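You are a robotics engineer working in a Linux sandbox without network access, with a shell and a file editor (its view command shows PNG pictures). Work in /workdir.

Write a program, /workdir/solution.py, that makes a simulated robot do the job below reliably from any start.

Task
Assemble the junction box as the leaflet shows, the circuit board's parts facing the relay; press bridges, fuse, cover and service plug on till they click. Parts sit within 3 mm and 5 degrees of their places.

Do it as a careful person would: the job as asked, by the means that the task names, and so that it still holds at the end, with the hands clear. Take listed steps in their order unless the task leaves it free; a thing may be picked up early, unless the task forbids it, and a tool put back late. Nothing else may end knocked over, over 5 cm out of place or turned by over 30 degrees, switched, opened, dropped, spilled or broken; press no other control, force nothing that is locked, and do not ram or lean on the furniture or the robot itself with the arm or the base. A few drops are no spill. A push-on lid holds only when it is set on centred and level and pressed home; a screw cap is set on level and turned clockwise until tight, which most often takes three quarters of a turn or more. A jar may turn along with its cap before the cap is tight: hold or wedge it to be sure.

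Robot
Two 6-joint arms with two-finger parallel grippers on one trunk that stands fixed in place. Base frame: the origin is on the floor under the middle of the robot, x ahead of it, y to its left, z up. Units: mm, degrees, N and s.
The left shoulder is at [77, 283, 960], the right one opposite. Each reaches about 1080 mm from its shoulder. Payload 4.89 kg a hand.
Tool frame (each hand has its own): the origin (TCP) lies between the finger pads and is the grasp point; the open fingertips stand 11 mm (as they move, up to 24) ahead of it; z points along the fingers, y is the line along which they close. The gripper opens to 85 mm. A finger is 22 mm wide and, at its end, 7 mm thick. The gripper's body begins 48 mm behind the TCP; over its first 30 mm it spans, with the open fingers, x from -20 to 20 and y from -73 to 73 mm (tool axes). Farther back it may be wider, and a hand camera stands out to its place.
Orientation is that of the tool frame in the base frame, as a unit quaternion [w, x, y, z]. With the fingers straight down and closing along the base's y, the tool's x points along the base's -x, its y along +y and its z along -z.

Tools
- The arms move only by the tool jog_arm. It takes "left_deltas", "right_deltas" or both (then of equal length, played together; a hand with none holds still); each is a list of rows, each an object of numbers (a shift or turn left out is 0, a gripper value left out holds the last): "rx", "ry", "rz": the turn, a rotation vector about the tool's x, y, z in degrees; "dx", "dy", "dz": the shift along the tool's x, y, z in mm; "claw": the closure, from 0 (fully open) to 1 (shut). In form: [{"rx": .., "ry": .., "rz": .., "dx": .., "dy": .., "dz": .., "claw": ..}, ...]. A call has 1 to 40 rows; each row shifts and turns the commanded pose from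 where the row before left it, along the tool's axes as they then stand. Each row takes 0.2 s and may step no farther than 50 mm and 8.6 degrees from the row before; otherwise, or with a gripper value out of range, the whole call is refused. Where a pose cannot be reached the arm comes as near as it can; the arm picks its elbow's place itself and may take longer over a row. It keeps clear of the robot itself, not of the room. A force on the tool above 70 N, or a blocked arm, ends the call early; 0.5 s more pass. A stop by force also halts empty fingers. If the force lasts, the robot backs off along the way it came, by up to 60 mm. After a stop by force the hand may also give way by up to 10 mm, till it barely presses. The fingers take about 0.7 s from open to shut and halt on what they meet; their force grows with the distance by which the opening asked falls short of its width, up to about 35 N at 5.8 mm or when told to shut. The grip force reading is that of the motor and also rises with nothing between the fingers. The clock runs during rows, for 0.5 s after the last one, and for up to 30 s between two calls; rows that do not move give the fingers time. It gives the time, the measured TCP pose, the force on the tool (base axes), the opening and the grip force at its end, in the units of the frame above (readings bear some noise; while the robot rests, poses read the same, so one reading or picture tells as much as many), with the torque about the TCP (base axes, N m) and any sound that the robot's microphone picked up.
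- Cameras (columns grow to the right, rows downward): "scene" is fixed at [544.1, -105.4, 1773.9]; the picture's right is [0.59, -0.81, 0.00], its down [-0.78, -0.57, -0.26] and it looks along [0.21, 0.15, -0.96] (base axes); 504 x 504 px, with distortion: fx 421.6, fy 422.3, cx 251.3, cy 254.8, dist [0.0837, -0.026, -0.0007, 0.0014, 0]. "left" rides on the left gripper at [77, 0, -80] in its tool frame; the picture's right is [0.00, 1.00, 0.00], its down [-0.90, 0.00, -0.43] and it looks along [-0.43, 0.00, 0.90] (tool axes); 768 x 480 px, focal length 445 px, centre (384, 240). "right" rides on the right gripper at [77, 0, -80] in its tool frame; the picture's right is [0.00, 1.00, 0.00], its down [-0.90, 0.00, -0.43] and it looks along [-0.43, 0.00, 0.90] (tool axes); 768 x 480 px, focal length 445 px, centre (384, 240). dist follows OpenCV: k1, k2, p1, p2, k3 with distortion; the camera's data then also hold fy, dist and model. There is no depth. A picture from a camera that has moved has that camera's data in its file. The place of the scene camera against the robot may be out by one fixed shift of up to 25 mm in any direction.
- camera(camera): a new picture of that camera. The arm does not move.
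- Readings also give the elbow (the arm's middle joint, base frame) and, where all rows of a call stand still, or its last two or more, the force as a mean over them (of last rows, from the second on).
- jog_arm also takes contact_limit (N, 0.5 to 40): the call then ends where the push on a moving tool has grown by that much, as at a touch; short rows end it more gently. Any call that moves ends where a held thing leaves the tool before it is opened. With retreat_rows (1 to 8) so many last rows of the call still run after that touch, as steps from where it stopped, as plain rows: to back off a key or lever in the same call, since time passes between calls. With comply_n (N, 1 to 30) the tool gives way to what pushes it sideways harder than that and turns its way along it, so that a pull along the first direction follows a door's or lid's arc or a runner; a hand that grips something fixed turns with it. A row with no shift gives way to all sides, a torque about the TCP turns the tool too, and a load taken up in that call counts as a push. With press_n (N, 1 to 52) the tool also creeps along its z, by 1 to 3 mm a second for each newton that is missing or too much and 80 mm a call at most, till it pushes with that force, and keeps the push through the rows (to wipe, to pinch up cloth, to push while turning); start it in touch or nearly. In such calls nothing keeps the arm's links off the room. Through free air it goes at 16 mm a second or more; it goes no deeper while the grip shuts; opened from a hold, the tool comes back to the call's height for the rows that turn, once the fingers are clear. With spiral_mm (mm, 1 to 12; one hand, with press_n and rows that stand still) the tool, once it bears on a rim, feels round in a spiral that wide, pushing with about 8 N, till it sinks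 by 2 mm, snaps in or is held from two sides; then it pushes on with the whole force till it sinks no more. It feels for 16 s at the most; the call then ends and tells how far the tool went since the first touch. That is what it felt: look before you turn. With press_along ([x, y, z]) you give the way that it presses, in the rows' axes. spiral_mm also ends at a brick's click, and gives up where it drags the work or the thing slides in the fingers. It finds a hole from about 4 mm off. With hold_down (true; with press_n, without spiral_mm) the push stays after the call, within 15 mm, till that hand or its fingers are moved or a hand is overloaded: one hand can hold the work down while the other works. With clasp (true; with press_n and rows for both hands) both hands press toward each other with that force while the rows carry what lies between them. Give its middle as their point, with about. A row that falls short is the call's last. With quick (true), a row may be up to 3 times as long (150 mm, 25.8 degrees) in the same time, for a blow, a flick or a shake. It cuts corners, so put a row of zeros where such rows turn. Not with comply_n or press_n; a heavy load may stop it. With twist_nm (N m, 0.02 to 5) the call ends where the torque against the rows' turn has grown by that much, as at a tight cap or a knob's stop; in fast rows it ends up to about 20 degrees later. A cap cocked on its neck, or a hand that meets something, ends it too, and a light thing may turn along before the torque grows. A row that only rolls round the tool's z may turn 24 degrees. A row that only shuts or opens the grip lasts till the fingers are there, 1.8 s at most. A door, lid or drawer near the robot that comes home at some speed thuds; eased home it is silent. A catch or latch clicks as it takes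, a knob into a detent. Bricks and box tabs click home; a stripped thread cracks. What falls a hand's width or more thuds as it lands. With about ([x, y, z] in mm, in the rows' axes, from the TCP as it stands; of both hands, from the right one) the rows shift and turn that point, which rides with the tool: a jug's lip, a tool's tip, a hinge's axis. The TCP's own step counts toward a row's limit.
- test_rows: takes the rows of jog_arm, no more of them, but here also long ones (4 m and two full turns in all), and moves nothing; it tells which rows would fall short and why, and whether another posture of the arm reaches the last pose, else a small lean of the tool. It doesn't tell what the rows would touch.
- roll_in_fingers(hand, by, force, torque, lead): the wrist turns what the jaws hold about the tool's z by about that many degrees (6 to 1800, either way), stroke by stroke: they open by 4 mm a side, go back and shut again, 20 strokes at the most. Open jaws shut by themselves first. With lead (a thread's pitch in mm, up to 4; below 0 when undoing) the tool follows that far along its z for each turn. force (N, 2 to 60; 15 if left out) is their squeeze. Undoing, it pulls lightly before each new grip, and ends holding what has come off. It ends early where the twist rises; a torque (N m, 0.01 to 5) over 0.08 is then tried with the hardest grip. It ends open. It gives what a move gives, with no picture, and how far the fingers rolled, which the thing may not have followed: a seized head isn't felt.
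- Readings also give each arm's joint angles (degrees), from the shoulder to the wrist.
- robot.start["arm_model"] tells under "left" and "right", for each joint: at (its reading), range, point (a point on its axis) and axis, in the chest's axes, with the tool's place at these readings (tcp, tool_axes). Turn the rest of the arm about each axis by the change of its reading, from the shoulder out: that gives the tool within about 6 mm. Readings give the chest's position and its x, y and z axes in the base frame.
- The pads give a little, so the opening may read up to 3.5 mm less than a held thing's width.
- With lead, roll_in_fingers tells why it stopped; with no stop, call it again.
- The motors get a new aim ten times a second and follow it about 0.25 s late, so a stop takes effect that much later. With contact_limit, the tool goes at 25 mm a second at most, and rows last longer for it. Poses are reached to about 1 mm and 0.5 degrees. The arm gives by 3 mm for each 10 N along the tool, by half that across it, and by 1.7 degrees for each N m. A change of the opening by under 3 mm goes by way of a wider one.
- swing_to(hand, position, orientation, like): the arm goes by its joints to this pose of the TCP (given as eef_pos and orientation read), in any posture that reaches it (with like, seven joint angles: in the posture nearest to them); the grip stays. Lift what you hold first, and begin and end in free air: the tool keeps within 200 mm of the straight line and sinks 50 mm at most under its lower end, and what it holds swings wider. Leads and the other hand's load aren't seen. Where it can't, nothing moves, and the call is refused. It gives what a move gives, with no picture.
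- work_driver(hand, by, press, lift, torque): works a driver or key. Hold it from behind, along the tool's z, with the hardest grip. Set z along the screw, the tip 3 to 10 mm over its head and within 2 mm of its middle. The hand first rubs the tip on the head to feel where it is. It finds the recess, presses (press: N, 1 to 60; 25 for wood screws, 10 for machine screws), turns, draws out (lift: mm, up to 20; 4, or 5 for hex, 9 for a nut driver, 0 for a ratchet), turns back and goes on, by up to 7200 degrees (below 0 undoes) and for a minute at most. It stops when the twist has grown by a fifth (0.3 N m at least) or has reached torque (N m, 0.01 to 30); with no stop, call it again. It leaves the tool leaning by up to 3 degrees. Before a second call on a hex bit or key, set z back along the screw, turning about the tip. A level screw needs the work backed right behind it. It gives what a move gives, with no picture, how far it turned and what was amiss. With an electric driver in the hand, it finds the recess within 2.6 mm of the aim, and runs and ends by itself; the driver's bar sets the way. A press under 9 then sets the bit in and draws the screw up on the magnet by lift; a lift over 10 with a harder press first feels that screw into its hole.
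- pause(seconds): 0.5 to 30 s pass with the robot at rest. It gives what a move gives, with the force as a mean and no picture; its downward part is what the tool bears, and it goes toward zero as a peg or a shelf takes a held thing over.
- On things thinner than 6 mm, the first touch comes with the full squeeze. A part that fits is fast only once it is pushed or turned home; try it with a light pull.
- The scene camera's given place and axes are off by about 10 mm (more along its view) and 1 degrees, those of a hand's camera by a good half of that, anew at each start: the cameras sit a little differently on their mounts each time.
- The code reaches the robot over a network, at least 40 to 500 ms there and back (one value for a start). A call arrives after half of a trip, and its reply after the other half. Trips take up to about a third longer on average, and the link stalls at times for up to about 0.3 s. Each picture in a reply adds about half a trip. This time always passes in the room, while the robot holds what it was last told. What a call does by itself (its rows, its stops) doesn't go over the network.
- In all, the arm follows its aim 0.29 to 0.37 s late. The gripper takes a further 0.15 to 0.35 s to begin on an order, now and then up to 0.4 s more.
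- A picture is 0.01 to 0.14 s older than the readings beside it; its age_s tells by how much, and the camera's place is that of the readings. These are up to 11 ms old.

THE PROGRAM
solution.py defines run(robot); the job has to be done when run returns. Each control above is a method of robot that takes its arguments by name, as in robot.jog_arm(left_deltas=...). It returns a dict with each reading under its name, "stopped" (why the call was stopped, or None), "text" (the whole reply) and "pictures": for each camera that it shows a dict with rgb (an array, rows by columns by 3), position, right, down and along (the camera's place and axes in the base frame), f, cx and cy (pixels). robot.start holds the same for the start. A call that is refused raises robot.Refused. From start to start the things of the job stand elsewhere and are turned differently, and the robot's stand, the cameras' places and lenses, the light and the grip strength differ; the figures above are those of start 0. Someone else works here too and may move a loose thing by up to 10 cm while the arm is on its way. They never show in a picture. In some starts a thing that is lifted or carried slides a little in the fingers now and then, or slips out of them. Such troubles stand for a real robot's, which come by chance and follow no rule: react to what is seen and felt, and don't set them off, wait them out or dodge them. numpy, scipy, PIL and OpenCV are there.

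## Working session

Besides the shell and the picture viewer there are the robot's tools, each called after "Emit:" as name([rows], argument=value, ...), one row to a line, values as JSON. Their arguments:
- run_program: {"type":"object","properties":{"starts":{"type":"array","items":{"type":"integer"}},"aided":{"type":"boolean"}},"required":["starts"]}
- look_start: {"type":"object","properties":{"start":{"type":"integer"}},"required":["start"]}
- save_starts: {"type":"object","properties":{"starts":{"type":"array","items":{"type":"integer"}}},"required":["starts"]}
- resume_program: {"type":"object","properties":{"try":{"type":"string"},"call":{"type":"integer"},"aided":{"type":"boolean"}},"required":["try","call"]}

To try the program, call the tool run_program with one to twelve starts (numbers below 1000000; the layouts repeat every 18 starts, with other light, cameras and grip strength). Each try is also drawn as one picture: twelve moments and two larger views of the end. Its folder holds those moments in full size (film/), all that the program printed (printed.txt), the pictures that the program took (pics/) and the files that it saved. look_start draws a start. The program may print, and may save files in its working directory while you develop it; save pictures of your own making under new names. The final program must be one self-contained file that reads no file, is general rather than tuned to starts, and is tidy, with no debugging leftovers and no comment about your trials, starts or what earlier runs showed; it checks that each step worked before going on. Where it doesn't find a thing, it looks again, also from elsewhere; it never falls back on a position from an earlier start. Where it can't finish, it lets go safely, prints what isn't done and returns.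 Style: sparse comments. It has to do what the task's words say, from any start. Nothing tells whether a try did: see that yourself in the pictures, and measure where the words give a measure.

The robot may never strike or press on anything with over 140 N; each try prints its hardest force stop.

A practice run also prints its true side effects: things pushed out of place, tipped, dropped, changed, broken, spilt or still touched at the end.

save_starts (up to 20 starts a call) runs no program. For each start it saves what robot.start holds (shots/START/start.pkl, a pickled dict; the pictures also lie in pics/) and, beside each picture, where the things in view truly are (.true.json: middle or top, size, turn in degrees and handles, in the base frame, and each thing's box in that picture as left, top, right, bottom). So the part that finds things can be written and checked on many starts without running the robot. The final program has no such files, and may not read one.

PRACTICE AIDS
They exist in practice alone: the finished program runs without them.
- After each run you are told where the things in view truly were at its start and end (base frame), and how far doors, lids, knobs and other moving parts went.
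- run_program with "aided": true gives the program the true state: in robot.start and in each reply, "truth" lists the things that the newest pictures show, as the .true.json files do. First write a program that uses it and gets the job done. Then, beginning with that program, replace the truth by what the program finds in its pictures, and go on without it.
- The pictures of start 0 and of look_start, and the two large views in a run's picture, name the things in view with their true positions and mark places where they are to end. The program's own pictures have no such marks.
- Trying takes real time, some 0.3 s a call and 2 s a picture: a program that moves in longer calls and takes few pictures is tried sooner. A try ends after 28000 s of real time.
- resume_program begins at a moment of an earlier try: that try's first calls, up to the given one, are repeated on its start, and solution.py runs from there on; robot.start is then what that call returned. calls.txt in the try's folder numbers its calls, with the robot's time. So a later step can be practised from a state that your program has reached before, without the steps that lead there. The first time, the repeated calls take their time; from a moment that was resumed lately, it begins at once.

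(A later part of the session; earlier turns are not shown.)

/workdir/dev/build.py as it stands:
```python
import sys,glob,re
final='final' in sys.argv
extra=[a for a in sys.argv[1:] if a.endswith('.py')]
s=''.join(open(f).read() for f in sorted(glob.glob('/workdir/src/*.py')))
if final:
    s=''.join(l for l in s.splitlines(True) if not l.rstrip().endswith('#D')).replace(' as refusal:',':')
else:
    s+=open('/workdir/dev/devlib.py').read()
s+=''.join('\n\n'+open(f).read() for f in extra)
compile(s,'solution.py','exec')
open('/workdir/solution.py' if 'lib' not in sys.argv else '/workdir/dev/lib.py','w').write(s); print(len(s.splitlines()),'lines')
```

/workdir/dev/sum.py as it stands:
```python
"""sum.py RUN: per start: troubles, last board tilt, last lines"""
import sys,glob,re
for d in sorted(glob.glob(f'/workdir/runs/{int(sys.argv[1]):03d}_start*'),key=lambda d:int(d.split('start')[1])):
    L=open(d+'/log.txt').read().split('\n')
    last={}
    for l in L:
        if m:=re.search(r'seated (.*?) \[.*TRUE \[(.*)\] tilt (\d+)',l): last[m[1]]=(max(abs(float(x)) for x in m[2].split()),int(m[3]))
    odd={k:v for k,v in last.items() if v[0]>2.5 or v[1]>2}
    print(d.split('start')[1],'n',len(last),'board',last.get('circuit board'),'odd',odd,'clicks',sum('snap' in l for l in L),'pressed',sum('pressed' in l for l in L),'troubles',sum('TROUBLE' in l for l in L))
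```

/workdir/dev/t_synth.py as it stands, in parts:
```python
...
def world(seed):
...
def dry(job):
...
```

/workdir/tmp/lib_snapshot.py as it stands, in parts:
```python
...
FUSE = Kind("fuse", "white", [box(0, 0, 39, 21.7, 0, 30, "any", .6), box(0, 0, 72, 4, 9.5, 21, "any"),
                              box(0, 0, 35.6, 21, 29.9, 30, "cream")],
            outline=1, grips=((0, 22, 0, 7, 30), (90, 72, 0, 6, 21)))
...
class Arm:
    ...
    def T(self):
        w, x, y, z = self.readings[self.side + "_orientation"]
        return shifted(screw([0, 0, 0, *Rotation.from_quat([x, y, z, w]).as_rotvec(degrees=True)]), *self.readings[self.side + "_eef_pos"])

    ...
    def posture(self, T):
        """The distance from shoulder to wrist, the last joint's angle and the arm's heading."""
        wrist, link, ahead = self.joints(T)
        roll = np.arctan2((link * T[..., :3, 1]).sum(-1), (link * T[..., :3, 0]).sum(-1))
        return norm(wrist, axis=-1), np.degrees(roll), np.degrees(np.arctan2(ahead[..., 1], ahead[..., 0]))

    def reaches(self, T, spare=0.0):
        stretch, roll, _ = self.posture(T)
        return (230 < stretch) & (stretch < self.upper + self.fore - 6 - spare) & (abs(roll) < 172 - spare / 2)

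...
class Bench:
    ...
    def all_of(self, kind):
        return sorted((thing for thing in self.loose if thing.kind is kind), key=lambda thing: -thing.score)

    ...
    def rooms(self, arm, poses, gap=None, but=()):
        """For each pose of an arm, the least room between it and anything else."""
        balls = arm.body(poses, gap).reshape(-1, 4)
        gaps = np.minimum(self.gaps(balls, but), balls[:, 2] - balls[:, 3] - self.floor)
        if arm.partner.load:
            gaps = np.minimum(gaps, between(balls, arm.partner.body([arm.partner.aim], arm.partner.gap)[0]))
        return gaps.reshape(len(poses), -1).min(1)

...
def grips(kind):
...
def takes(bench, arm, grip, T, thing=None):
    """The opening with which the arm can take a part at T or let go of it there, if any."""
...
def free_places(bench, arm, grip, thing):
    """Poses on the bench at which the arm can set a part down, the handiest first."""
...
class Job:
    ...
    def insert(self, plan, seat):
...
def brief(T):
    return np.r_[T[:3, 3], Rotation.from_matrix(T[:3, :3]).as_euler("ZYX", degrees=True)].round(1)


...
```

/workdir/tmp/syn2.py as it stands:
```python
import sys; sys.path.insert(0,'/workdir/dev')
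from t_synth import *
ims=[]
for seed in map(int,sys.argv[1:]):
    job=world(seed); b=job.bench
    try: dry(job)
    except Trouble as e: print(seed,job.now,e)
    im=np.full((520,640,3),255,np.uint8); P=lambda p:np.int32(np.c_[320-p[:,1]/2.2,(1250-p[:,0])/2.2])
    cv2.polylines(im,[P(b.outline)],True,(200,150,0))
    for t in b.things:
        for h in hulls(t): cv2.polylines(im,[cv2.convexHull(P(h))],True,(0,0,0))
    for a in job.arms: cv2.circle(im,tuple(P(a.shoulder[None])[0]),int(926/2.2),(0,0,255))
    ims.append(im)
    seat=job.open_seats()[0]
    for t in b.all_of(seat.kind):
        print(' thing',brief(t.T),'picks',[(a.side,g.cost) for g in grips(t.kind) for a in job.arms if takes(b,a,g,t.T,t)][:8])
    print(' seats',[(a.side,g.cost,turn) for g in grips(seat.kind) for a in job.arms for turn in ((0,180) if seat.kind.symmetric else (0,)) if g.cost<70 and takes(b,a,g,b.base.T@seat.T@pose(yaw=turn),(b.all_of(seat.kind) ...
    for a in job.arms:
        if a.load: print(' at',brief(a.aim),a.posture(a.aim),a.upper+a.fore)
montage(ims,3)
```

Emit:
run_program(starts=[233,235,240,249], aided=true)

```text
start 233: the program ran to its end; ended at 771 s after 265 calls; force stops 0; side effects: none; picture: runs/035_start233/film.png
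truly, at the start (base frame, mm): junction box base middle [663.0, 59.0, 775.0], turned 2.0 degrees; black contactor middle [768.0, -87.0, 766.0], turned 18.0 degrees; black contactor middle [753.0, -360.0, 766.0], turned -3.0 degrees; blue relay middle [646.0, -87.0, 757.0], turned 113.0 degrees; gold resistor middle [597.0, -256.0, 754.0], turned 9.0 degrees; green circuit board middle [889.0, 240.0, 771.0], turned -88.0 degrees; white fuse middle [709.0, -196.0, 755.0], turned -123.0 degrees; copper bridge middle [844.0, -292.0, 749.0], turned -126.0 degrees; copper bridge middle [631.0, -146.0, 749.0], turned -38.0 degrees; clear cover middle [628.0, 336.0, 783.0], turned -87.0 degrees; orange service plug middle [501.0, 12.0, 765.0], turned 89.0 degrees
truly, at the end (base frame, mm): junction box base middle [664.0, 59.0, 775.0], turned 2.0 degrees; black contactor middle [588.0, 91.0, 774.0], turned 2.0 degrees; black contactor middle [738.0, 96.0, 774.0], turned 2.0 degrees; blue relay middle [673.0, 15.0, 765.0], turned -178.0 degrees; gold resistor middle [740.0, 18.0, 762.0], turned 2.0 degrees; green circuit board middle [664.0, 50.0, 775.0], turned 2.0 degrees; white fuse middle [595.0, 13.0, 775.0], turned -178.0 degrees; copper bridge middle [708.0, 96.0, 800.0], turned -178.0 degrees; copper bridge middle [617.0, 92.0, 800.0], turned 2.0 degrees; clear cover middle [664.0, 59.0, 792.0], turned 2.0 degrees; orange service plug middle [662.0, 94.0, 815.0], turned -178.0 degrees
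The junction box is assembled.

start 235: the program ran to its end; ended at 910 s after 323 calls; force stops 0; side effects: none; picture: runs/035_start235/film.png
truly, at the start (base frame, mm): junction box base middle [786.0, 34.0, 775.0], turned 10.0 degrees; black contactor middle [725.0, -294.0, 766.0], turned 169.0 degrees; black contactor middle [726.0, -219.0, 766.0], turned 75.0 degrees; blue relay middle [592.0, -1.0, 757.0], turned 122.0 degrees; gold resistor middle [783.0, -205.0, 754.0], turned -102.0 degrees; green circuit board middle [907.0, 208.0, 771.0], turned -89.0 degrees; white fuse middle [796.0, -117.0, 755.0], turned -13.0 degrees; copper bridge middle [646.0, -271.0, 749.0], turned 67.0 degrees; copper bridge middle [921.0, -183.0, 749.0], turned -91.0 degrees; clear cover middle [746.0, 312.0, 783.0], turned -88.0 degrees; orange service plug middle [600.0, 166.0, 765.0], turned -161.0 degrees
truly, at the end (base frame, mm): junction box base middle [786.0, 34.0, 775.0], turned 10.0 degrees; black contactor middle [707.0, 56.0, 774.0], turned -170.0 degrees; black contactor middle [855.0, 81.0, 774.0], turned 9.0 degrees; blue relay middle [802.0, -8.0, 765.0], turned -171.0 degrees; gold resistor middle [868.0, 3.0, 762.0], turned -171.0 degrees; green circuit board middle [788.0, 25.0, 775.0], turned 10.0 degrees; white fuse middle [725.0, -21.0, 775.0], turned 9.0 degrees; copper bridge middle [736.0, 61.0, 800.0], turned 9.0 degrees; copper bridge middle [825.0, 76.0, 800.0], turned -171.0 degrees; clear cover middle [786.0, 34.0, 792.0], turned 9.0 degrees; orange service plug middle [781.0, 69.0, 815.0], turned -171.0 degrees
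Mishap: the service plug is not where it was
The junction box is assembled.

start 240: the program ran to its end; ended at 796 s after 292 calls; force stops 0; side effects: none; picture: runs/035_start240/film.png
truly, at the start (base frame, mm): junction box base middle [700.0, 109.0, 775.0], turned 175.0 degrees; black contactor middle [495.0, 113.0, 766.0], turned -174.0 degrees; black contactor middle [633.0, -124.0, 766.0], turned 5.0 degrees; blue relay middle [553.0, -14.0, 757.0], turned -158.0 degrees; gold resistor middle [541.0, -183.0, 754.0], turned -88.0 degrees; green circuit board middle [789.0, 265.0, 771.0], turned -88.0 degrees; white fuse middle [762.0, -79.0, 755.0], turned -43.0 degrees; copper bridge middle [566.0, -71.0, 749.0], turned -4.0 degrees; copper bridge middle [730.0, -197.0, 749.0], turned 118.0 degrees; clear cover middle [625.0, 389.0, 783.0], turned 59.0 degrees; orange service plug middle [802.0, 484.0, 765.0], turned -107.0 degrees; board holder middle [794.0, 266.0, 748.0], turned -88.0 degrees
truly, at the end (base frame, mm): junction box base middle [700.0, 109.0, 775.0], turned 174.0 degrees; black contactor middle [771.0, 68.0, 774.0], turned 175.0 degrees; black contactor middle [622.0, 82.0, 774.0], turned -5.0 degrees; blue relay middle [696.0, 154.0, 765.0], turned 175.0 degrees; gold resistor middle [629.0, 161.0, 762.0], turned -6.0 degrees; green circuit board middle [701.0, 119.0, 775.0], turned 174.0 degrees; white fuse middle [774.0, 146.0, 775.0], turned -6.0 degrees; copper bridge middle [742.0, 70.0, 800.0], turned -5.0 degrees; copper bridge middle [651.0, 79.0, 800.0], turned 175.0 degrees; clear cover middle [700.0, 109.0, 792.0], turned 174.0 degrees; orange service plug middle [697.0, 74.0, 815.0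], turned 175.0 degrees
The junction box is assembled.

start 249: the program ran to its end; ended at 880 s after 326 calls; force stops 0; side effects: none; picture: runs/035_start249/film.png
truly, at the start (base frame, mm): junction box base middle [751.0, 37.0, 775.0], turned -22.0 degrees; black contactor middle [876.0, -202.0, 766.0], turned 74.0 degrees; black contactor middle [767.0, -327.0, 766.0], turned -66.0 degrees; blue relay middle [639.0, -253.0, 757.0], turned 160.0 degrees; gold resistor middle [627.0, -386.0, 754.0], turned 146.0 degrees; green circuit board middle [910.0, 317.0, 771.0], turned -95.0 degrees; white fuse middle [583.0, -164.0, 755.0], turned -106.0 degrees; copper bridge middle [797.0, -170.0, 749.0], turned 144.0 degrees; copper bridge middle [696.0, -259.0, 749.0], turned 47.0 degrees; clear cover middle [711.0, 330.0, 783.0], turned 90.0 degrees; orange service plug middle [558.0, -33.0, 765.0], turned -29.0 degrees
truly, at the end (base frame, mm): junction box base middle [752.0, 37.0, 775.0], turned -22.0 degrees; black contactor middle [834.0, 41.0, 774.0], turned -22.0 degrees; black contactor middle [695.0, 98.0, 774.0], turned -22.0 degrees; blue relay middle [743.0, -7.0, 765.0], turned 158.0 degrees; gold resistor middle [804.0, -31.0, 762.0], turned 158.0 degrees; green circuit board middle [749.0, 28.0, 775.0], turned -22.0 degrees; white fuse middle [671.0, 23.0, 776.0], turned -22.0 degrees; copper bridge middle [723.0, 87.0, 800.0], turned 158.0 degrees; copper bridge middle [807.0, 52.0, 800.0], turned -22.0 degrees; clear cover middle [752.0, 37.0, 792.0], turned -22.0 degrees; orange service plug middle [765.0, 69.0, 815.0], turned -22.0 degrees
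Mishap: the fuse is not where it was
The junction box is assembled.
```

```bash
cd /workdir && python3 dev/sum.py 35; for s in 233 235 240 249; do echo == $s; awk '/circuit board (left|right) grip/{p=1} /^.*cover (left|right) grip/{p=0} p' runs/035_start$s/log.txt | grep -E "grip|gap|down|seated circ|TROUBLE|hold" | cut -c1-130 | head -14; done; cat tmp/synth2.txt
```

```text
233 n 10 board (1.5, 1) odd {} clicks 5 pressed 0 troubles 0
235 n 10 board (0.6, 1) odd {} clicks 5 pressed 0 troubles 1
240 n 10 board (1.4, 2) odd {} clicks 5 pressed 0 troubles 0
249 n 10 board (1.6, 1) odd {} clicks 5 pressed 0 troubles 1
== 233
circuit board left grip 0 direct [893.9 240.4 744.3 -88.    0.    3.1]
   gap 1.8 force [ 0.3  0.2 -0.4] off [ 0.1  0.3  0.2 -0.1 -0.1  0. ]
   hold 0.0 0.76 [0.76] TRUE [ 0.2 -0.   1.2] tilt 4
   hold -0.5 0.5 [0.5] TRUE [0.2 0.4 1.9] tilt 1
   down [ 0.1 -0.1 -1.4  0.2 -0.2  0.1] [-0.1  1.1  2.6] 1.8  
   seated circuit board [-0.3  0.7  0.1 -0.3  0.   2.3] 0.74 TRUE [ 0.2  1.4 -0.7] tilt 1
   seated circuit board [-0.3  0.7  0.1 -0.3  0.   2.3] 0.74 TRUE [ 0.3  1.5 -0.7] tilt 1
== 235
circuit board left grip 66 direct [911.9 208.3 744.2 -89.6   0.    5.1]
   gap 70.0 force [-0.5  0.8 -0.2] off [-0.5 -0.2 -0.5 -0.1 -0.2  0.1]
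   hold 0.0 0.75 [0.75] TRUE [ 0.8 -0.5  0.4] tilt 3
   hold 0.0 0.78 [0.78] TRUE [ 0.7 -0.1  0.4] tilt 2
   down [ 0.   0.3 -0.4 -0.1 -0.   0.3] [-0.2  0.5  5.2] 70.0  
circuit board left grip 0 direct [ 786.3   30.   748.2 -170.8    0.     1. ]
   gap 1.6 force [-0.1  0.2  0.5] off [ 0.  -0.  -0.8 -0.2  0.2  0.1]
   hold 0.0 0.16 [0.16] TRUE [ 0.5 -0.2  0.1] tilt 0
   hold 0.0 0.18 [0.18] TRUE [ 0.9 -0.   0.2] tilt 0
   down [ 0.2  0.2 -0.1  0.1 -0.1  0.1] [-1.1 -0.3  5.9] 1.6  
   seated circuit board [ 0.1  0.4  0.1 -0.3  0.1  1. ] 0.62 TRUE [-0.2  0.6 -0.6] tilt 1
   seated circuit board [ 0.1  0.4  0.1 -0.3  0.1  1. ] 0.63 TRUE [-0.2  0.5 -0.6] tilt 1
== 240
circuit board left grip 66 direct [793.5 265.9 744.1 -88.1   0.    3.7]
   gap 70.2 force [ 0.6 -0.2 -0.2] off [ 0.1 -0.2  0.2  0.2  0.   0.1]
   hold -0.5 0.67 [0.66] TRUE [0.5 0.1 0.1] tilt 3
   hold 0.0 0.78 [0.78] TRUE [-0.1 -0.4  0.2] tilt 0
   down [ 0.3 -0.8 -0.6 -0.2 -0.  -0.2] [-1.1 -2.1  6.4] 70.2  
circuit board left grip 0 direct [699.9 113.8 748.1  -5.4   0.    1. ]
   gap 1.4 force [-0.3 -0.7 -0.4] off [-0.5  0.3 -0.4 -0.2  0.1 -0.1]
   hold -0.5 0.21 [0.21] TRUE [ 0.5 -0.8 -0.6] tilt 2
   hold -0.5 0.44 [0.44] TRUE [ 0.4 -0.8  0.3] tilt 0
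   down [-0.5  0.2  0.  -0.3 -0.1 -0.1] [-1.5  1.   6.3] 1.4  
   seated circuit board [-0.3  0.8  0.2 -0.1  0.   2.6] 0.76 TRUE [ 1.4 -1.4 -0.5] tilt 2
   seated circuit board [-0.3  0.8  0.2 -0.1  0.   2.7] 0.76 TRUE [ 1.4 -1.4 -0.5] tilt 2
== 249
circuit board left grip 66 direct [914.8 317.2 744.8 -96.7   0.    2.9]
   gap 70.1 force [-0.3  0.4  0.7] off [-0.1 -0.4 -0.3  0.1  0.   0.2]
   hold 0.0 0.78 [0.78] TRUE [-0.2  0.   0.1] tilt 3
   hold 0.0 0.68 [0.68] TRUE [-0.1 -0.3  0.6] tilt 1
   down [ 0.3  0.3 -1.5  0.  -0.3 -0.1] [-1.2  0.1  6.2] 70.1  
circuit board right grip 0 direct [750.4  33.3 748.8 157.8   0.    1. ]
   gap 1.7 force [-1.1  0.3  0.7] off [-0.3  0.4 -0.2 -0.1 -0.  -0.2]
   hold 0.0 0.81 [0.81] TRUE [-0.1 -0.6 -0.9] tilt 1
   hold 0.0 0.86 [0.86] TRUE [ 0.7  0.1 -1.2] tilt 0
   down [-0.4  0.4  0.4  0.3 -0.  -0. ] [-0.8 -0.3  5.6] 1.7  
   seated circuit board [ 0.3  0.6  0.1 -0.   0.   2. ] 0.83 TRUE [ 1.3 -0.1 -1.2] tilt 1
   seated circuit board [ 0.4  0.6  0.1 -0.   0.   2.1] 0.78 TRUE [ 1.6 -0.1 -1.2] tilt 1
101 ok ['contactor K2 staged', 'bridge at K2 staged']
104 ok ['fuse staged', 'relay staged']
106 ok ['contactor K2 staged']
108 ok ['contactor K2 staged', 'bridge at K2 staged']
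110 ok ['contactor K1 staged', 'contactor K2 staged']
117 ok ['contactor K2 staged']
118 ok ['contactor K2 staged']
120 ok ['circuit board:24']
124 ok ['contactor K2 staged', 'bridge at K2 staged']
125 ok ['contactor K2 staged']
128 ok ['fuse staged']
134 ok ['bridge at K1 staged', 'relay staged']
147 ok ['contactor K2 staged', 'fuse staged', 'resistor staged', 'relay staged']
153 ok ['contactor K2 staged', 'circuit board:24']
158 FAIL fuse the fuse can't be gripped where it lies base [813.  109.5  87.7]
159 ok ['bridge at K1 staged', 'bridge at K2 staged', 'resistor staged']
163 ok ['circuit board:58']
170 ok ['bridge at K1 staged', 'fuse staged']
174 ok ['fuse staged']
176 ok ['fuse staged', 'resistor staged', 'relay staged', 'circuit board:40']
180 ok ['bridge at K2 staged']
181 ok ['bridge at K2 staged']
183 ok ['fuse staged', 'circuit board:58']
194 ok ['contactor K2 staged', 'relay staged']
197 ok ['contactor K1 staged', 'contactor K2 staged', 'bridge at K2 staged', 'fuse staged', 'resistor staged', 'circuit board:58']
198 ok ['resistor staged']
200 ok ['bridge at K2 staged']
201 ok ['resistor staged']
203 ok ['relay staged']
208 ok ['fuse staged']
216 ok ['resistor staged']
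217 ok ['contactor K1 staged', 'contactor K2 staged', 'bridge at K2 staged']
218 ok ['contactor K1 staged', 'circuit board:50']
219 ok ['contactor K2 staged']
```

```bash
cd /workdir && timeout 500 python3 tmp/syn2.py 158
```

```text
158 fuse the fuse can't be gripped where it lies
 seats [('left', 0, 0), ('left', 0, 180), ('left', 0, 0), ('left', 0, 180), ('left', 8, 0), ('left', 8, 180), ('right', 8, 0), ('left', 8, 0), ('left', 8, 180), ('right', 8, 180), ('left', 10, 0), ('left', 10, 180)]
```

View /workdir/tmp/a.png

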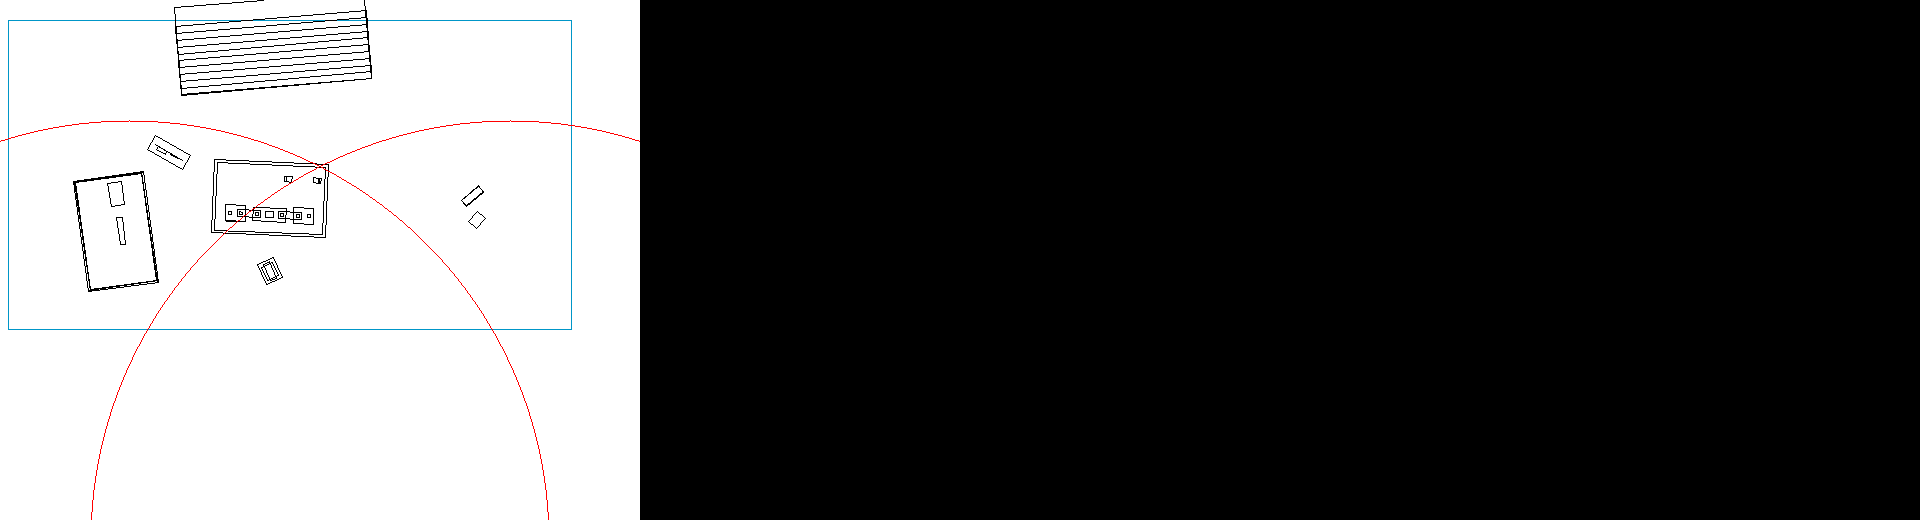

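```bash
cd /workdir && cat > tmp/syn4.py <<'EOF'
import sys; sys.path.insert(0,'/workdir/dev')
from t_synth import *
job=world(158); b=job.bench; t=b.all_of(FUSE)[0]; print(brief(t.T))
Job.lose=lambda s,t:None
try: dry(job)
except Trouble as e: print(e)
t=b.all_of(FUSE)[0]; print(brief(t.T))
picks=[(a,g) for g in grips(FUSE) for a in job.arms if takes(b,a,g,t.T,t)]
print([(a.side,g.cost) for a,g in picks])
print([(a.side,g.cost,np.round(a.posture(t.T@g.T)[:2]),b.rooms(a,[t.T@g.T],g.width,[t]).round()) for g in grips(FUSE) for a in job.arms if a.reaches(t.T@g.T) and g.cost<90][:14])
for a,g in picks[:3]:
    pl=list(free_places(b,a,g,t)); print(len(pl),[ (brief(p)[[0,1,3]].tolist()) for p in pl[::max(len(pl)//8,1)]])
EOF
timeout 550 python3 tmp/syn4.py
```

```text
[1013.9    2.9  740.   -78.1    0.     0. ]
the fuse can't be gripped where it lies
[1013.9    2.9  740.   -78.1    0.     0. ]
[]
[('right', 54, array([796.,  -4.]), array([-12.])), ('right', 65, array([802.,  -4.]), array([0.])), ('right', 66, array([793.,  -4.]), array([-10.]))]
```

```bash
cd /workdir && python3 dev/build.py && rm -rf tmp/src_v2 && cp -r src tmp/src_v2
```

```text
2213 lines
```

Emit:
run_program(starts=[300,301,302,303,304,305,306,307,308,309,310,311], aided=true)

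```text
start 300: the program ran to its end; ended at 866 s after 355 calls; force stops 0; side effects: none; picture: runs/036_start300/film.png
truly, at the start (base frame, mm): junction box base middle [753.0, -15.0, 775.0], turned -77.0 degrees; black contactor middle [807.0, -447.0, 766.0], turned 134.0 degrees; black contactor middle [890.0, -316.0, 766.0], turned 105.0 degrees; blue relay middle [702.0, -190.0, 757.0], turned 146.0 degrees; gold resistor middle [890.0, -370.0, 754.0], turned 6.0 degrees; green circuit board middle [919.0, 261.0, 771.0], turned -105.0 degrees; white fuse middle [916.0, 11.0, 755.0], turned 103.0 degrees; copper bridge middle [785.0, -220.0, 749.0], turned -180.0 degrees; copper bridge middle [710.0, -247.0, 749.0], turned 151.0 degrees; clear cover middle [738.0, 252.0, 783.0], turned 163.0 degrees; orange service plug middle [606.0, -33.0, 765.0], turned 109.0 degrees
truly, at the end (base frame, mm): junction box base middle [754.0, -16.0, 775.0], turned -77.0 degrees; black contactor middle [771.0, 65.0, 774.0], turned 103.0 degrees; black contactor middle [805.0, -81.0, 774.0], turned 103.0 degrees; blue relay middle [713.0, -34.0, 765.0], turned 103.0 degrees; gold resistor middle [728.0, -100.0, 762.0], turned 103.0 degrees; green circuit board middle [745.0, -19.0, 775.0], turned -77.0 degrees; white fuse middle [695.0, 42.0, 775.0], turned 103.0 degrees; copper bridge middle [777.0, 36.0, 800.0], turned -77.0 degrees; copper bridge middle [798.0, -52.0, 800.0], turned 103.0 degrees; clear cover middle [754.0, -16.0, 792.0], turned -77.0 degrees; orange service plug middle [788.0, -8.0, 815.0], turned 103.0 degrees
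Mishap: the bridge did not come up as it should
Mishap: the circuit board is not in its seat
The junction box is assembled.

start 301: the program ran to its end; ended at 741 s after 300 calls; force stops 0; side effects: none; picture: runs/036_start301/film.png
truly, at the start (base frame, mm): junction box base middle [751.0, 129.0, 775.0], turned -84.0 degrees; black contactor middle [1058.0, -75.0, 766.0], turned 35.0 degrees; black contactor middle [832.0, -157.0, 766.0], turned 81.0 degrees; blue relay middle [778.0, -188.0, 757.0], turned -173.0 degrees; gold resistor middle [678.0, -29.0, 754.0], turned 176.0 degrees; green circuit board middle [898.0, 333.0, 771.0], turned -75.0 degrees; white fuse middle [928.0, -229.0, 755.0], turned 144.0 degrees; copper bridge middle [624.0, 84.0, 749.0], turned -92.0 degrees; copper bridge middle [618.0, -114.0, 749.0], turned 50.0 degrees; clear cover middle [713.0, 417.0, 783.0], turned 10.0 degrees; orange service plug middle [899.0, 166.0, 765.0], turned 77.0 degrees; board holder middle [902.0, 334.0, 748.0], turned -75.0 degrees
truly, at the end (base frame, mm): junction box base middle [751.0, 129.0, 775.0], turned -84.0 degrees; black contactor middle [793.0, 58.0, 774.0], turned 96.0 degrees; black contactor middle [778.0, 208.0, 774.0], turned 96.0 degrees; blue relay middle [708.0, 117.0, 765.0], turned -84.0 degrees; gold resistor middle [714.0, 51.0, 762.0], turned 96.0 degrees; green circuit board middle [742.0, 129.0, 775.0], turned -84.0 degrees; white fuse middle [700.0, 194.0, 776.0], turned -84.0 degrees; copper bridge middle [781.0, 178.0, 800.0], turned -84.0 degrees; copper bridge middle [790.0, 87.0, 800.0], turned 96.0 degrees; clear cover middle [751.0, 129.0, 792.0], turned -84.0 degrees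; orange service plug middle [785.0, 133.0, 815.0], turned 96.0 degrees
The junction box is assembled.

start 302: the program ran to its end; ended at 960 s after 317 calls; force stops 0; side effects: none; picture: runs/036_start302/film.png
truly, at the start (base frame, mm): junction box base middle [824.0, 112.0, 775.0], turned -98.0 degrees; black contactor middle [973.0, -32.0, 766.0], turned 170.0 degrees; black contactor middle [966.0, -115.0, 766.0], turned 98.0 degrees; blue relay middle [914.0, -186.0, 757.0], turned 63.0 degrees; gold resistor middle [747.0, -189.0, 754.0], turned -61.0 degrees; green circuit board middle [978.0, 378.0, 771.0], turned -75.0 degrees; white fuse middle [632.0, 80.0, 755.0], turned -99.0 degrees; copper bridge middle [783.0, -318.0, 749.0], turned -40.0 degrees; copper bridge middle [864.0, -93.0, 749.0], turned -104.0 degrees; clear cover middle [834.0, 415.0, 783.0], turned -88.0 degrees; orange service plug middle [673.0, 417.0, 765.0], turned -106.0 degrees
truly, at the end (base frame, mm): junction box base middle [824.0, 111.0, 775.0], turned -98.0 degrees; black contactor middle [869.0, 181.0, 774.0], turned -98.0 degrees; black contactor middle [848.0, 32.0, 774.0], turned 82.0 degrees; blue relay middle [779.0, 108.0, 765.0], turned 82.0 degrees; gold resistor middle [771.0, 42.0, 762.0], turned -97.0 degrees; green circuit board middle [815.0, 112.0, 775.0], turned -98.0 degrees; white fuse middle [790.0, 186.0, 775.0], turned -97.0 degrees; copper bridge middle [853.0, 61.0, 800.0], turned 83.0 degrees; copper bridge middle [865.0, 151.0, 800.0], turned -97.0 degrees; clear cover middle [824.0, 111.0, 792.0], turned -97.0 degrees; orange service plug middle [859.0, 106.0, 815.0], turned -97.0 degrees
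The junction box is assembled.

start 303: the program ran to its end; ended at 855 s after 296 calls; force stops 0; side effects: none; picture: runs/036_start303/film.png
truly, at the start (base frame, mm): junction box base middle [751.0, 37.0, 775.0], turned -22.0 degrees; black contactor middle [876.0, -202.0, 766.0], turned 74.0 degrees; black contactor middle [767.0, -327.0, 766.0], turned -66.0 degrees; blue relay middle [639.0, -253.0, 757.0], turned 160.0 degrees; gold resistor middle [627.0, -386.0, 754.0], turned 146.0 degrees; green circuit board middle [910.0, 317.0, 771.0], turned -95.0 degrees; white fuse middle [583.0, -164.0, 755.0], turned -106.0 degrees; copper bridge middle [797.0, -170.0, 749.0], turned 144.0 degrees; copper bridge middle [696.0, -259.0, 749.0], turned 47.0 degrees; clear cover middle [711.0, 330.0, 783.0], turned 90.0 degrees; orange service plug middle [558.0, -33.0, 765.0], turned -29.0 degrees
truly, at the end (base frame, mm): junction box base middle [753.0, 36.0, 775.0], turned -22.0 degrees; black contactor middle [836.0, 41.0, 774.0], turned -22.0 degrees; black contactor middle [696.0, 97.0, 774.0], turned -22.0 degrees; blue relay middle [744.0, -8.0, 765.0], turned 158.0 degrees; gold resistor middle [806.0, -33.0, 762.0], turned 158.0 degrees; green circuit board middle [750.0, 28.0, 775.0], turned -22.0 degrees; white fuse middle [671.0, 21.0, 775.0], turned -22.0 degrees; copper bridge middle [723.0, 86.0, 800.0], turned 158.0 degrees; copper bridge middle [808.0, 52.0, 800.0], turned -22.0 degrees; clear cover middle [753.0, 36.0, 792.0], turned -22.0 degrees; orange service plug middle [766.0, 69.0, 815.0], turned -22.0 degrees
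Mishap: the right arm was stopped on its way
The junction box is assembled.

start 304: the program ran to its end; ended at 756 s after 264 calls; force stops 0; side effects: none; picture: runs/036_start304/film.png
truly, at the start (base frame, mm): junction box base middle [771.0, -1.0, 775.0], turned -91.0 degrees; black contactor middle [855.0, -211.0, 766.0], turned 24.0 degrees; black contactor middle [768.0, -303.0, 766.0], turned 177.0 degrees; blue relay middle [765.0, -166.0, 757.0], turned 129.0 degrees; gold resistor middle [628.0, -63.0, 754.0], turned 95.0 degrees; green circuit board middle [912.0, 137.0, 771.0], turned -124.0 degrees; white fuse middle [913.0, 15.0, 755.0], turned 97.0 degrees; copper bridge middle [930.0, -289.0, 749.0], turned 81.0 degrees; copper bridge middle [690.0, -208.0, 749.0], turned -148.0 degrees; clear cover middle [765.0, 407.0, 783.0], turned 74.0 degrees; orange service plug middle [833.0, 212.0, 765.0], turned 86.0 degrees
truly, at the end (base frame, mm): junction box base middle [771.0, -1.0, 775.0], turned -91.0 degrees; black contactor middle [804.0, -76.0, 774.0], turned 89.0 degrees; black contactor middle [807.0, 74.0, 774.0], turned -91.0 degrees; blue relay middle [726.0, -8.0, 765.0], turned 89.0 degrees; gold resistor middle [726.0, -75.0, 762.0], turned 89.0 degrees; green circuit board middle [762.0, 0.0, 775.0], turned -91.0 degrees; white fuse middle [728.0, 70.0, 775.0], turned 89.0 degrees; copper bridge middle [805.0, -47.0, 800.0], turned 89.0 degrees; copper bridge middle [806.0, 44.0, 800.0], turned -91.0 degrees; clear cover middle [771.0, -1.0, 792.0], turned -91.0 degrees; orange service plug middle [806.0, -1.0, 815.0], turned 89.0 degrees
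The junction box is assembled.

start 305: the program ran to its end; ended at 744 s after 289 calls; force stops 0; side effects: none; picture: runs/036_start305/film.png
truly, at the start (base frame, mm): junction box base middle [663.0, 59.0, 775.0], turned 2.0 degrees; black contactor middle [768.0, -87.0, 766.0], turned 18.0 degrees; black contactor middle [753.0, -360.0, 766.0], turned -3.0 degrees; blue relay middle [646.0, -87.0, 757.0], turned 113.0 degrees; gold resistor middle [597.0, -256.0, 754.0], turned 9.0 degrees; green circuit board middle [889.0, 240.0, 771.0], turned -88.0 degrees; white fuse middle [709.0, -196.0, 755.0], turned -123.0 degrees; copper bridge middle [844.0, -292.0, 749.0], turned -126.0 degrees; copper bridge middle [631.0, -146.0, 749.0], turned -38.0 degrees; clear cover middle [628.0, 336.0, 783.0], turned -87.0 degrees; orange service plug middle [501.0, 12.0, 765.0], turned 89.0 degrees; board holder middle [894.0, 240.0, 748.0], turned -88.0 degrees; leaflet middle [944.0, -34.0, 873.0], turned -89.0 degrees
truly, at the end (base frame, mm): junction box base middle [664.0, 59.0, 775.0], turned 2.0 degrees; black contactor middle [588.0, 92.0, 774.0], turned 2.0 degrees; black contactor middle [737.0, 98.0, 774.0], turned 2.0 degrees; blue relay middle [673.0, 16.0, 765.0], turned -177.0 degrees; gold resistor middle [740.0, 19.0, 762.0], turned 2.0 degrees; green circuit board middle [664.0, 50.0, 775.0], turned 2.0 degrees; white fuse middle [596.0, 13.0, 775.0], turned -177.0 degrees; copper bridge middle [708.0, 96.0, 800.0], turned -178.0 degrees; copper bridge middle [617.0, 92.0, 800.0], turned 3.0 degrees; clear cover middle [664.0, 59.0, 792.0], turned 2.0 degrees; orange service plug middle [663.0, 94.0, 815.0],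 turned -178.0 degrees
The junction box is assembled.

start 306: the program ran to its end; ended at 1548 s after 566 calls; force stops 0; side effects: none; picture: runs/036_start306/film.png
truly, at the start (base frame, mm): junction box base middle [845.0, 146.0, 775.0], turned -99.0 degrees; black contactor middle [951.0, -40.0, 766.0], turned -104.0 degrees; black contactor middle [694.0, -211.0, 766.0], turned -86.0 degrees; blue relay middle [868.0, -107.0, 757.0], turned 176.0 degrees; gold resistor middle [1015.0, -11.0, 754.0], turned 151.0 degrees; green circuit board middle [965.0, 422.0, 771.0], turned -87.0 degrees; white fuse middle [688.0, 28.0, 755.0], turned 47.0 degrees; copper bridge middle [844.0, -272.0, 749.0], turned -86.0 degrees; copper bridge middle [718.0, -90.0, 749.0], turned -149.0 degrees; clear cover middle [834.0, 461.0, 783.0], turned -81.0 degrees; orange service plug middle [693.0, 353.0, 765.0], turned -20.0 degrees
truly, at the end (base frame, mm): junction box base middle [845.0, 146.0, 775.0], turned -99.0 degrees; black contactor middle [869.0, 67.0, 774.0], turned -99.0 degrees; black contactor middle [891.0, 215.0, 774.0], turned -98.0 degrees; blue relay middle [800.0, 145.0, 765.0], turned -99.0 degrees; gold resistor middle [790.0, 78.0, 762.0], turned -98.0 degrees; green circuit board middle [836.0, 147.0, 775.0], turned -99.0 degrees; white fuse middle [812.0, 222.0, 775.0], turned 81.0 degrees; copper bridge middle [873.0, 96.0, 800.0], turned -98.0 degrees; copper bridge middle [886.0, 186.0, 800.0], turned -99.0 degrees; clear cover middle [845.0, 146.0, 792.0], turned -98.0 degrees; orange service plug middle [879.0, 141.0, 815.0], turned -98.0 degrees
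Mishap: the left arm was stopped on its way
Mishap: no circuit board was found
Mishap: no circuit board was found
Mishap: the circuit board is not where it was
Mishap: the circuit board is not where it was
Mishap: no circuit board was found
The junction box is assembled.

start 307: the program ran to its end; ended at 761 s after 295 calls; force stops 0; side effects: none; picture: runs/036_start307/film.png
truly, at the start (base frame, mm): junction box base middle [786.0, 34.0, 775.0], turned 10.0 degrees; black contactor middle [725.0, -294.0, 766.0], turned 169.0 degrees; black contactor middle [726.0, -219.0, 766.0], turned 75.0 degrees; blue relay middle [592.0, -1.0, 757.0], turned 122.0 degrees; gold resistor middle [783.0, -205.0, 754.0], turned -102.0 degrees; green circuit board middle [907.0, 208.0, 771.0], turned -89.0 degrees; white fuse middle [796.0, -117.0, 755.0], turned -13.0 degrees; copper bridge middle [646.0, -271.0, 749.0], turned 67.0 degrees; copper bridge middle [921.0, -183.0, 749.0], turned -91.0 degrees; clear cover middle [746.0, 312.0, 783.0], turned -88.0 degrees; orange service plug middle [600.0, 166.0, 765.0], turned -161.0 degrees
truly, at the end (base frame, mm): junction box base middle [787.0, 34.0, 775.0], turned 10.0 degrees; black contactor middle [707.0, 56.0, 774.0], turned -171.0 degrees; black contactor middle [855.0, 81.0, 774.0], turned 10.0 degrees; blue relay middle [802.0, -7.0, 765.0], turned -171.0 degrees; gold resistor middle [868.0, 3.0, 762.0], turned -171.0 degrees; green circuit board middle [788.0, 25.0, 775.0], turned 10.0 degrees; white fuse middle [725.0, -20.0, 775.0], turned 9.0 degrees; copper bridge middle [736.0, 61.0, 800.0], turned 10.0 degrees; copper bridge middle [826.0, 77.0, 800.0], turned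 -170.0 degrees; clear cover middle [787.0, 34.0, 792.0], turned 9.0 degrees; orange service plug middle [781.0, 69.0, 815.0], turned -170.0 degrees
Mishap: the relay is not where it was
The junction box is assembled.

start 308: the program ran to its end; ended at 3174 s after 875 calls; force stops 0; side effects: none; picture: runs/036_start308/film.png
truly, at the start (base frame, mm): junction box base middle [659.0, 78.0, 775.0], turned -92.0 degrees; black contactor middle [629.0, -270.0, 766.0], turned 111.0 degrees; black contactor middle [632.0, -152.0, 766.0], turned 87.0 degrees; blue relay middle [462.0, 64.0, 757.0], turned 46.0 degrees; gold resistor middle [541.0, -298.0, 754.0], turned 16.0 degrees; green circuit board middle [786.0, 358.0, 771.0], turned -124.0 degrees; white fuse middle [482.0, -38.0, 755.0], turned 23.0 degrees; copper bridge middle [703.0, -189.0, 749.0], turned 59.0 degrees; copper bridge middle [482.0, -170.0, 749.0], turned 28.0 degrees; clear cover middle [568.0, 375.0, 783.0], turned -177.0 degrees; orange service plug middle [482.0, 137.0, 765.0], turned -67.0 degrees; board holder middle [790.0, 355.0, 748.0], turned -124.0 degrees
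truly, at the end (base frame, mm): junction box base middle [659.0, 78.0, 775.0], turned -92.0 degrees; black contactor middle [697.0, 152.0, 774.0], turned 88.0 degrees; black contactor middle [692.0, 2.0, 774.0], turned -92.0 degrees; blue relay middle [615.0, 72.0, 765.0], turned 88.0 degrees; gold resistor middle [614.0, 4.0, 762.0], turned 88.0 degrees; green circuit board middle [650.0, 79.0, 775.0], turned -92.0 degrees; white fuse middle [618.0, 150.0, 775.0], turned 88.0 degrees; copper bridge middle [693.0, 32.0, 800.0], turned 88.0 degrees; copper bridge middle [696.0, 123.0, 800.0], turned 89.0 degrees; clear cover middle [659.0, 78.0, 792.0], turned -92.0 degrees; orange service plug middle [694.0, 77.0, 815.0], turned -92.0 degrees
Mishap: the contactor slipped out
Mishap: the left arm was stopped on its way
Mishap: no contactor was found
Mishap: no contactor was found
Mishap: no contactor was found
Mishap: no contactor was found
Mishap: no contactor was found
Mishap: no contactor was found
Mishap: no contactor was found
Mishap: no contactor was found
Mishap: the fuse is not where it was
The junction box is assembled.

start 309: the program ran to its end; ended at 758 s after 274 calls; force stops 0; side effects: none; picture: runs/036_start309/film.png
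truly, at the start (base frame, mm): junction box base middle [635.0, 86.0, 775.0], turned 5.0 degrees; black contactor middle [668.0, -259.0, 766.0], turned 147.0 degrees; black contactor middle [705.0, -107.0, 766.0], turned -81.0 degrees; blue relay middle [830.0, -14.0, 757.0], turned 100.0 degrees; gold resistor middle [557.0, -162.0, 754.0], turned 128.0 degrees; green circuit board middle [839.0, 310.0, 771.0], turned -105.0 degrees; white fuse middle [743.0, -38.0, 755.0], turned 169.0 degrees; copper bridge middle [543.0, -235.0, 749.0], turned -33.0 degrees; copper bridge middle [604.0, -50.0, 749.0], turned 94.0 degrees; clear cover middle [685.0, 417.0, 783.0], turned -99.0 degrees; orange service plug middle [595.0, 224.0, 765.0], turned -69.0 degrees; board holder middle [843.0, 309.0, 748.0], turned -105.0 degrees; leaflet middle [1005.0, 108.0, 873.0], turned -95.0 degrees; safety goggles middle [1010.0, 630.0, 777.0], turned -78.0 degrees
truly, at the end (base frame, mm): junction box base middle [636.0, 86.0, 775.0], turned 5.0 degrees; black contactor middle [558.0, 115.0, 774.0], turned -175.0 degrees; black contactor middle [707.0, 129.0, 774.0], turned 5.0 degrees; blue relay middle [648.0, 44.0, 765.0], turned -175.0 degrees; gold resistor middle [715.0, 50.0, 762.0], turned -175.0 degrees; green circuit board middle [637.0, 77.0, 775.0], turned 5.0 degrees; white fuse middle [570.0, 36.0, 775.0], turned -175.0 degrees; copper bridge middle [587.0, 117.0, 800.0], turned 5.0 degrees; copper bridge middle [678.0, 126.0, 800.0], turned -175.0 degrees; clear cover middle [636.0, 86.0, 792.0], turned 5.0 degrees; orange service plug middle [632.0, 121.0, 815.0], turned 5.0 degrees
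The junction box is assembled.

start 310: the program ran to its end; ended at 918 s after 323 calls; force stops 0; side effects: none; picture: runs/036_start310/film.png
truly, at the start (base frame, mm): junction box base middle [810.0, 118.0, 775.0], turned -93.0 degrees; black contactor middle [783.0, -278.0, 766.0], turned 145.0 degrees; black contactor middle [942.0, -30.0, 766.0], turned 93.0 degrees; blue relay middle [741.0, -177.0, 757.0], turned -89.0 degrees; gold resistor middle [801.0, -349.0, 754.0], turned -28.0 degrees; green circuit board middle [927.0, 321.0, 771.0], turned -52.0 degrees; white fuse middle [810.0, -92.0, 755.0], turned 109.0 degrees; copper bridge middle [910.0, -188.0, 749.0], turned 108.0 degrees; copper bridge middle [706.0, -108.0, 749.0], turned -145.0 degrees; clear cover middle [721.0, 425.0, 783.0], turned -98.0 degrees; orange service plug middle [626.0, 184.0, 765.0], turned 91.0 degrees
truly, at the end (base frame, mm): junction box base middle [811.0, 117.0, 775.0], turned -93.0 degrees; black contactor middle [850.0, 191.0, 774.0], turned 87.0 degrees; black contactor middle [842.0, 40.0, 774.0], turned 87.0 degrees; blue relay middle [767.0, 111.0, 765.0], turned -93.0 degrees; gold resistor middle [764.0, 44.0, 762.0], turned 87.0 degrees; green circuit board middle [802.0, 118.0, 775.0], turned -93.0 degrees; white fuse middle [771.0, 189.0, 775.0], turned 87.0 degrees; copper bridge middle [844.0, 70.0, 800.0], turned 87.0 degrees; copper bridge middle [848.0, 161.0, 800.0], turned -93.0 degrees; clear cover middle [811.0, 117.0, 792.0], turned -93.0 degrees; orange service plug middle [846.0, 115.0, 815.0], turned 87.0 degrees
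The junction box is assembled.

start 311: the program ran to its end; ended at 719 s after 287 calls; force stops 0; side effects: none; picture: runs/036_start311/film.png
truly, at the start (base frame, mm): junction box base middle [710.0, 45.0, 775.0], turned -93.0 degrees; black contactor middle [562.0, 51.0, 766.0], turned 73.0 degrees; black contactor middle [843.0, 178.0, 766.0], turned -17.0 degrees; blue relay middle [644.0, -225.0, 757.0], turned 124.0 degrees; gold resistor middle [669.0, -304.0, 754.0], turned 176.0 degrees; green circuit board middle [873.0, 302.0, 771.0], turned -103.0 degrees; white fuse middle [563.0, 144.0, 755.0], turned -88.0 degrees; copper bridge middle [560.0, -180.0, 749.0], turned 149.0 degrees; copper bridge middle [564.0, -90.0, 749.0], turned 97.0 degrees; clear cover middle [751.0, 378.0, 783.0], turned -90.0 degrees; orange service plug middle [581.0, 394.0, 765.0], turned -179.0 degrees
truly, at the end (base frame, mm): junction box base middle [711.0, 42.0, 775.0], turned -93.0 degrees; black contactor middle [750.0, 116.0, 774.0], turned 87.0 degrees; black contactor middle [741.0, -34.0, 774.0], turned -93.0 degrees; blue relay middle [667.0, 36.0, 765.0], turned 86.0 degrees; gold resistor middle [663.0, -31.0, 762.0], turned -93.0 degrees; green circuit board middle [702.0, 42.0, 775.0], turned -93.0 degrees; white fuse middle [671.0, 114.0, 775.0], turned -93.0 degrees; copper bridge middle [743.0, -5.0, 800.0], turned 87.0 degrees; copper bridge middle [748.0, 86.0, 800.0], turned 87.0 degrees; clear cover middle [711.0, 42.0, 792.0], turned -93.0 degrees; orange service plug middle [746.0, 40.0, 815.0], turned 86.0 degrees
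The junction box is assembled.
```

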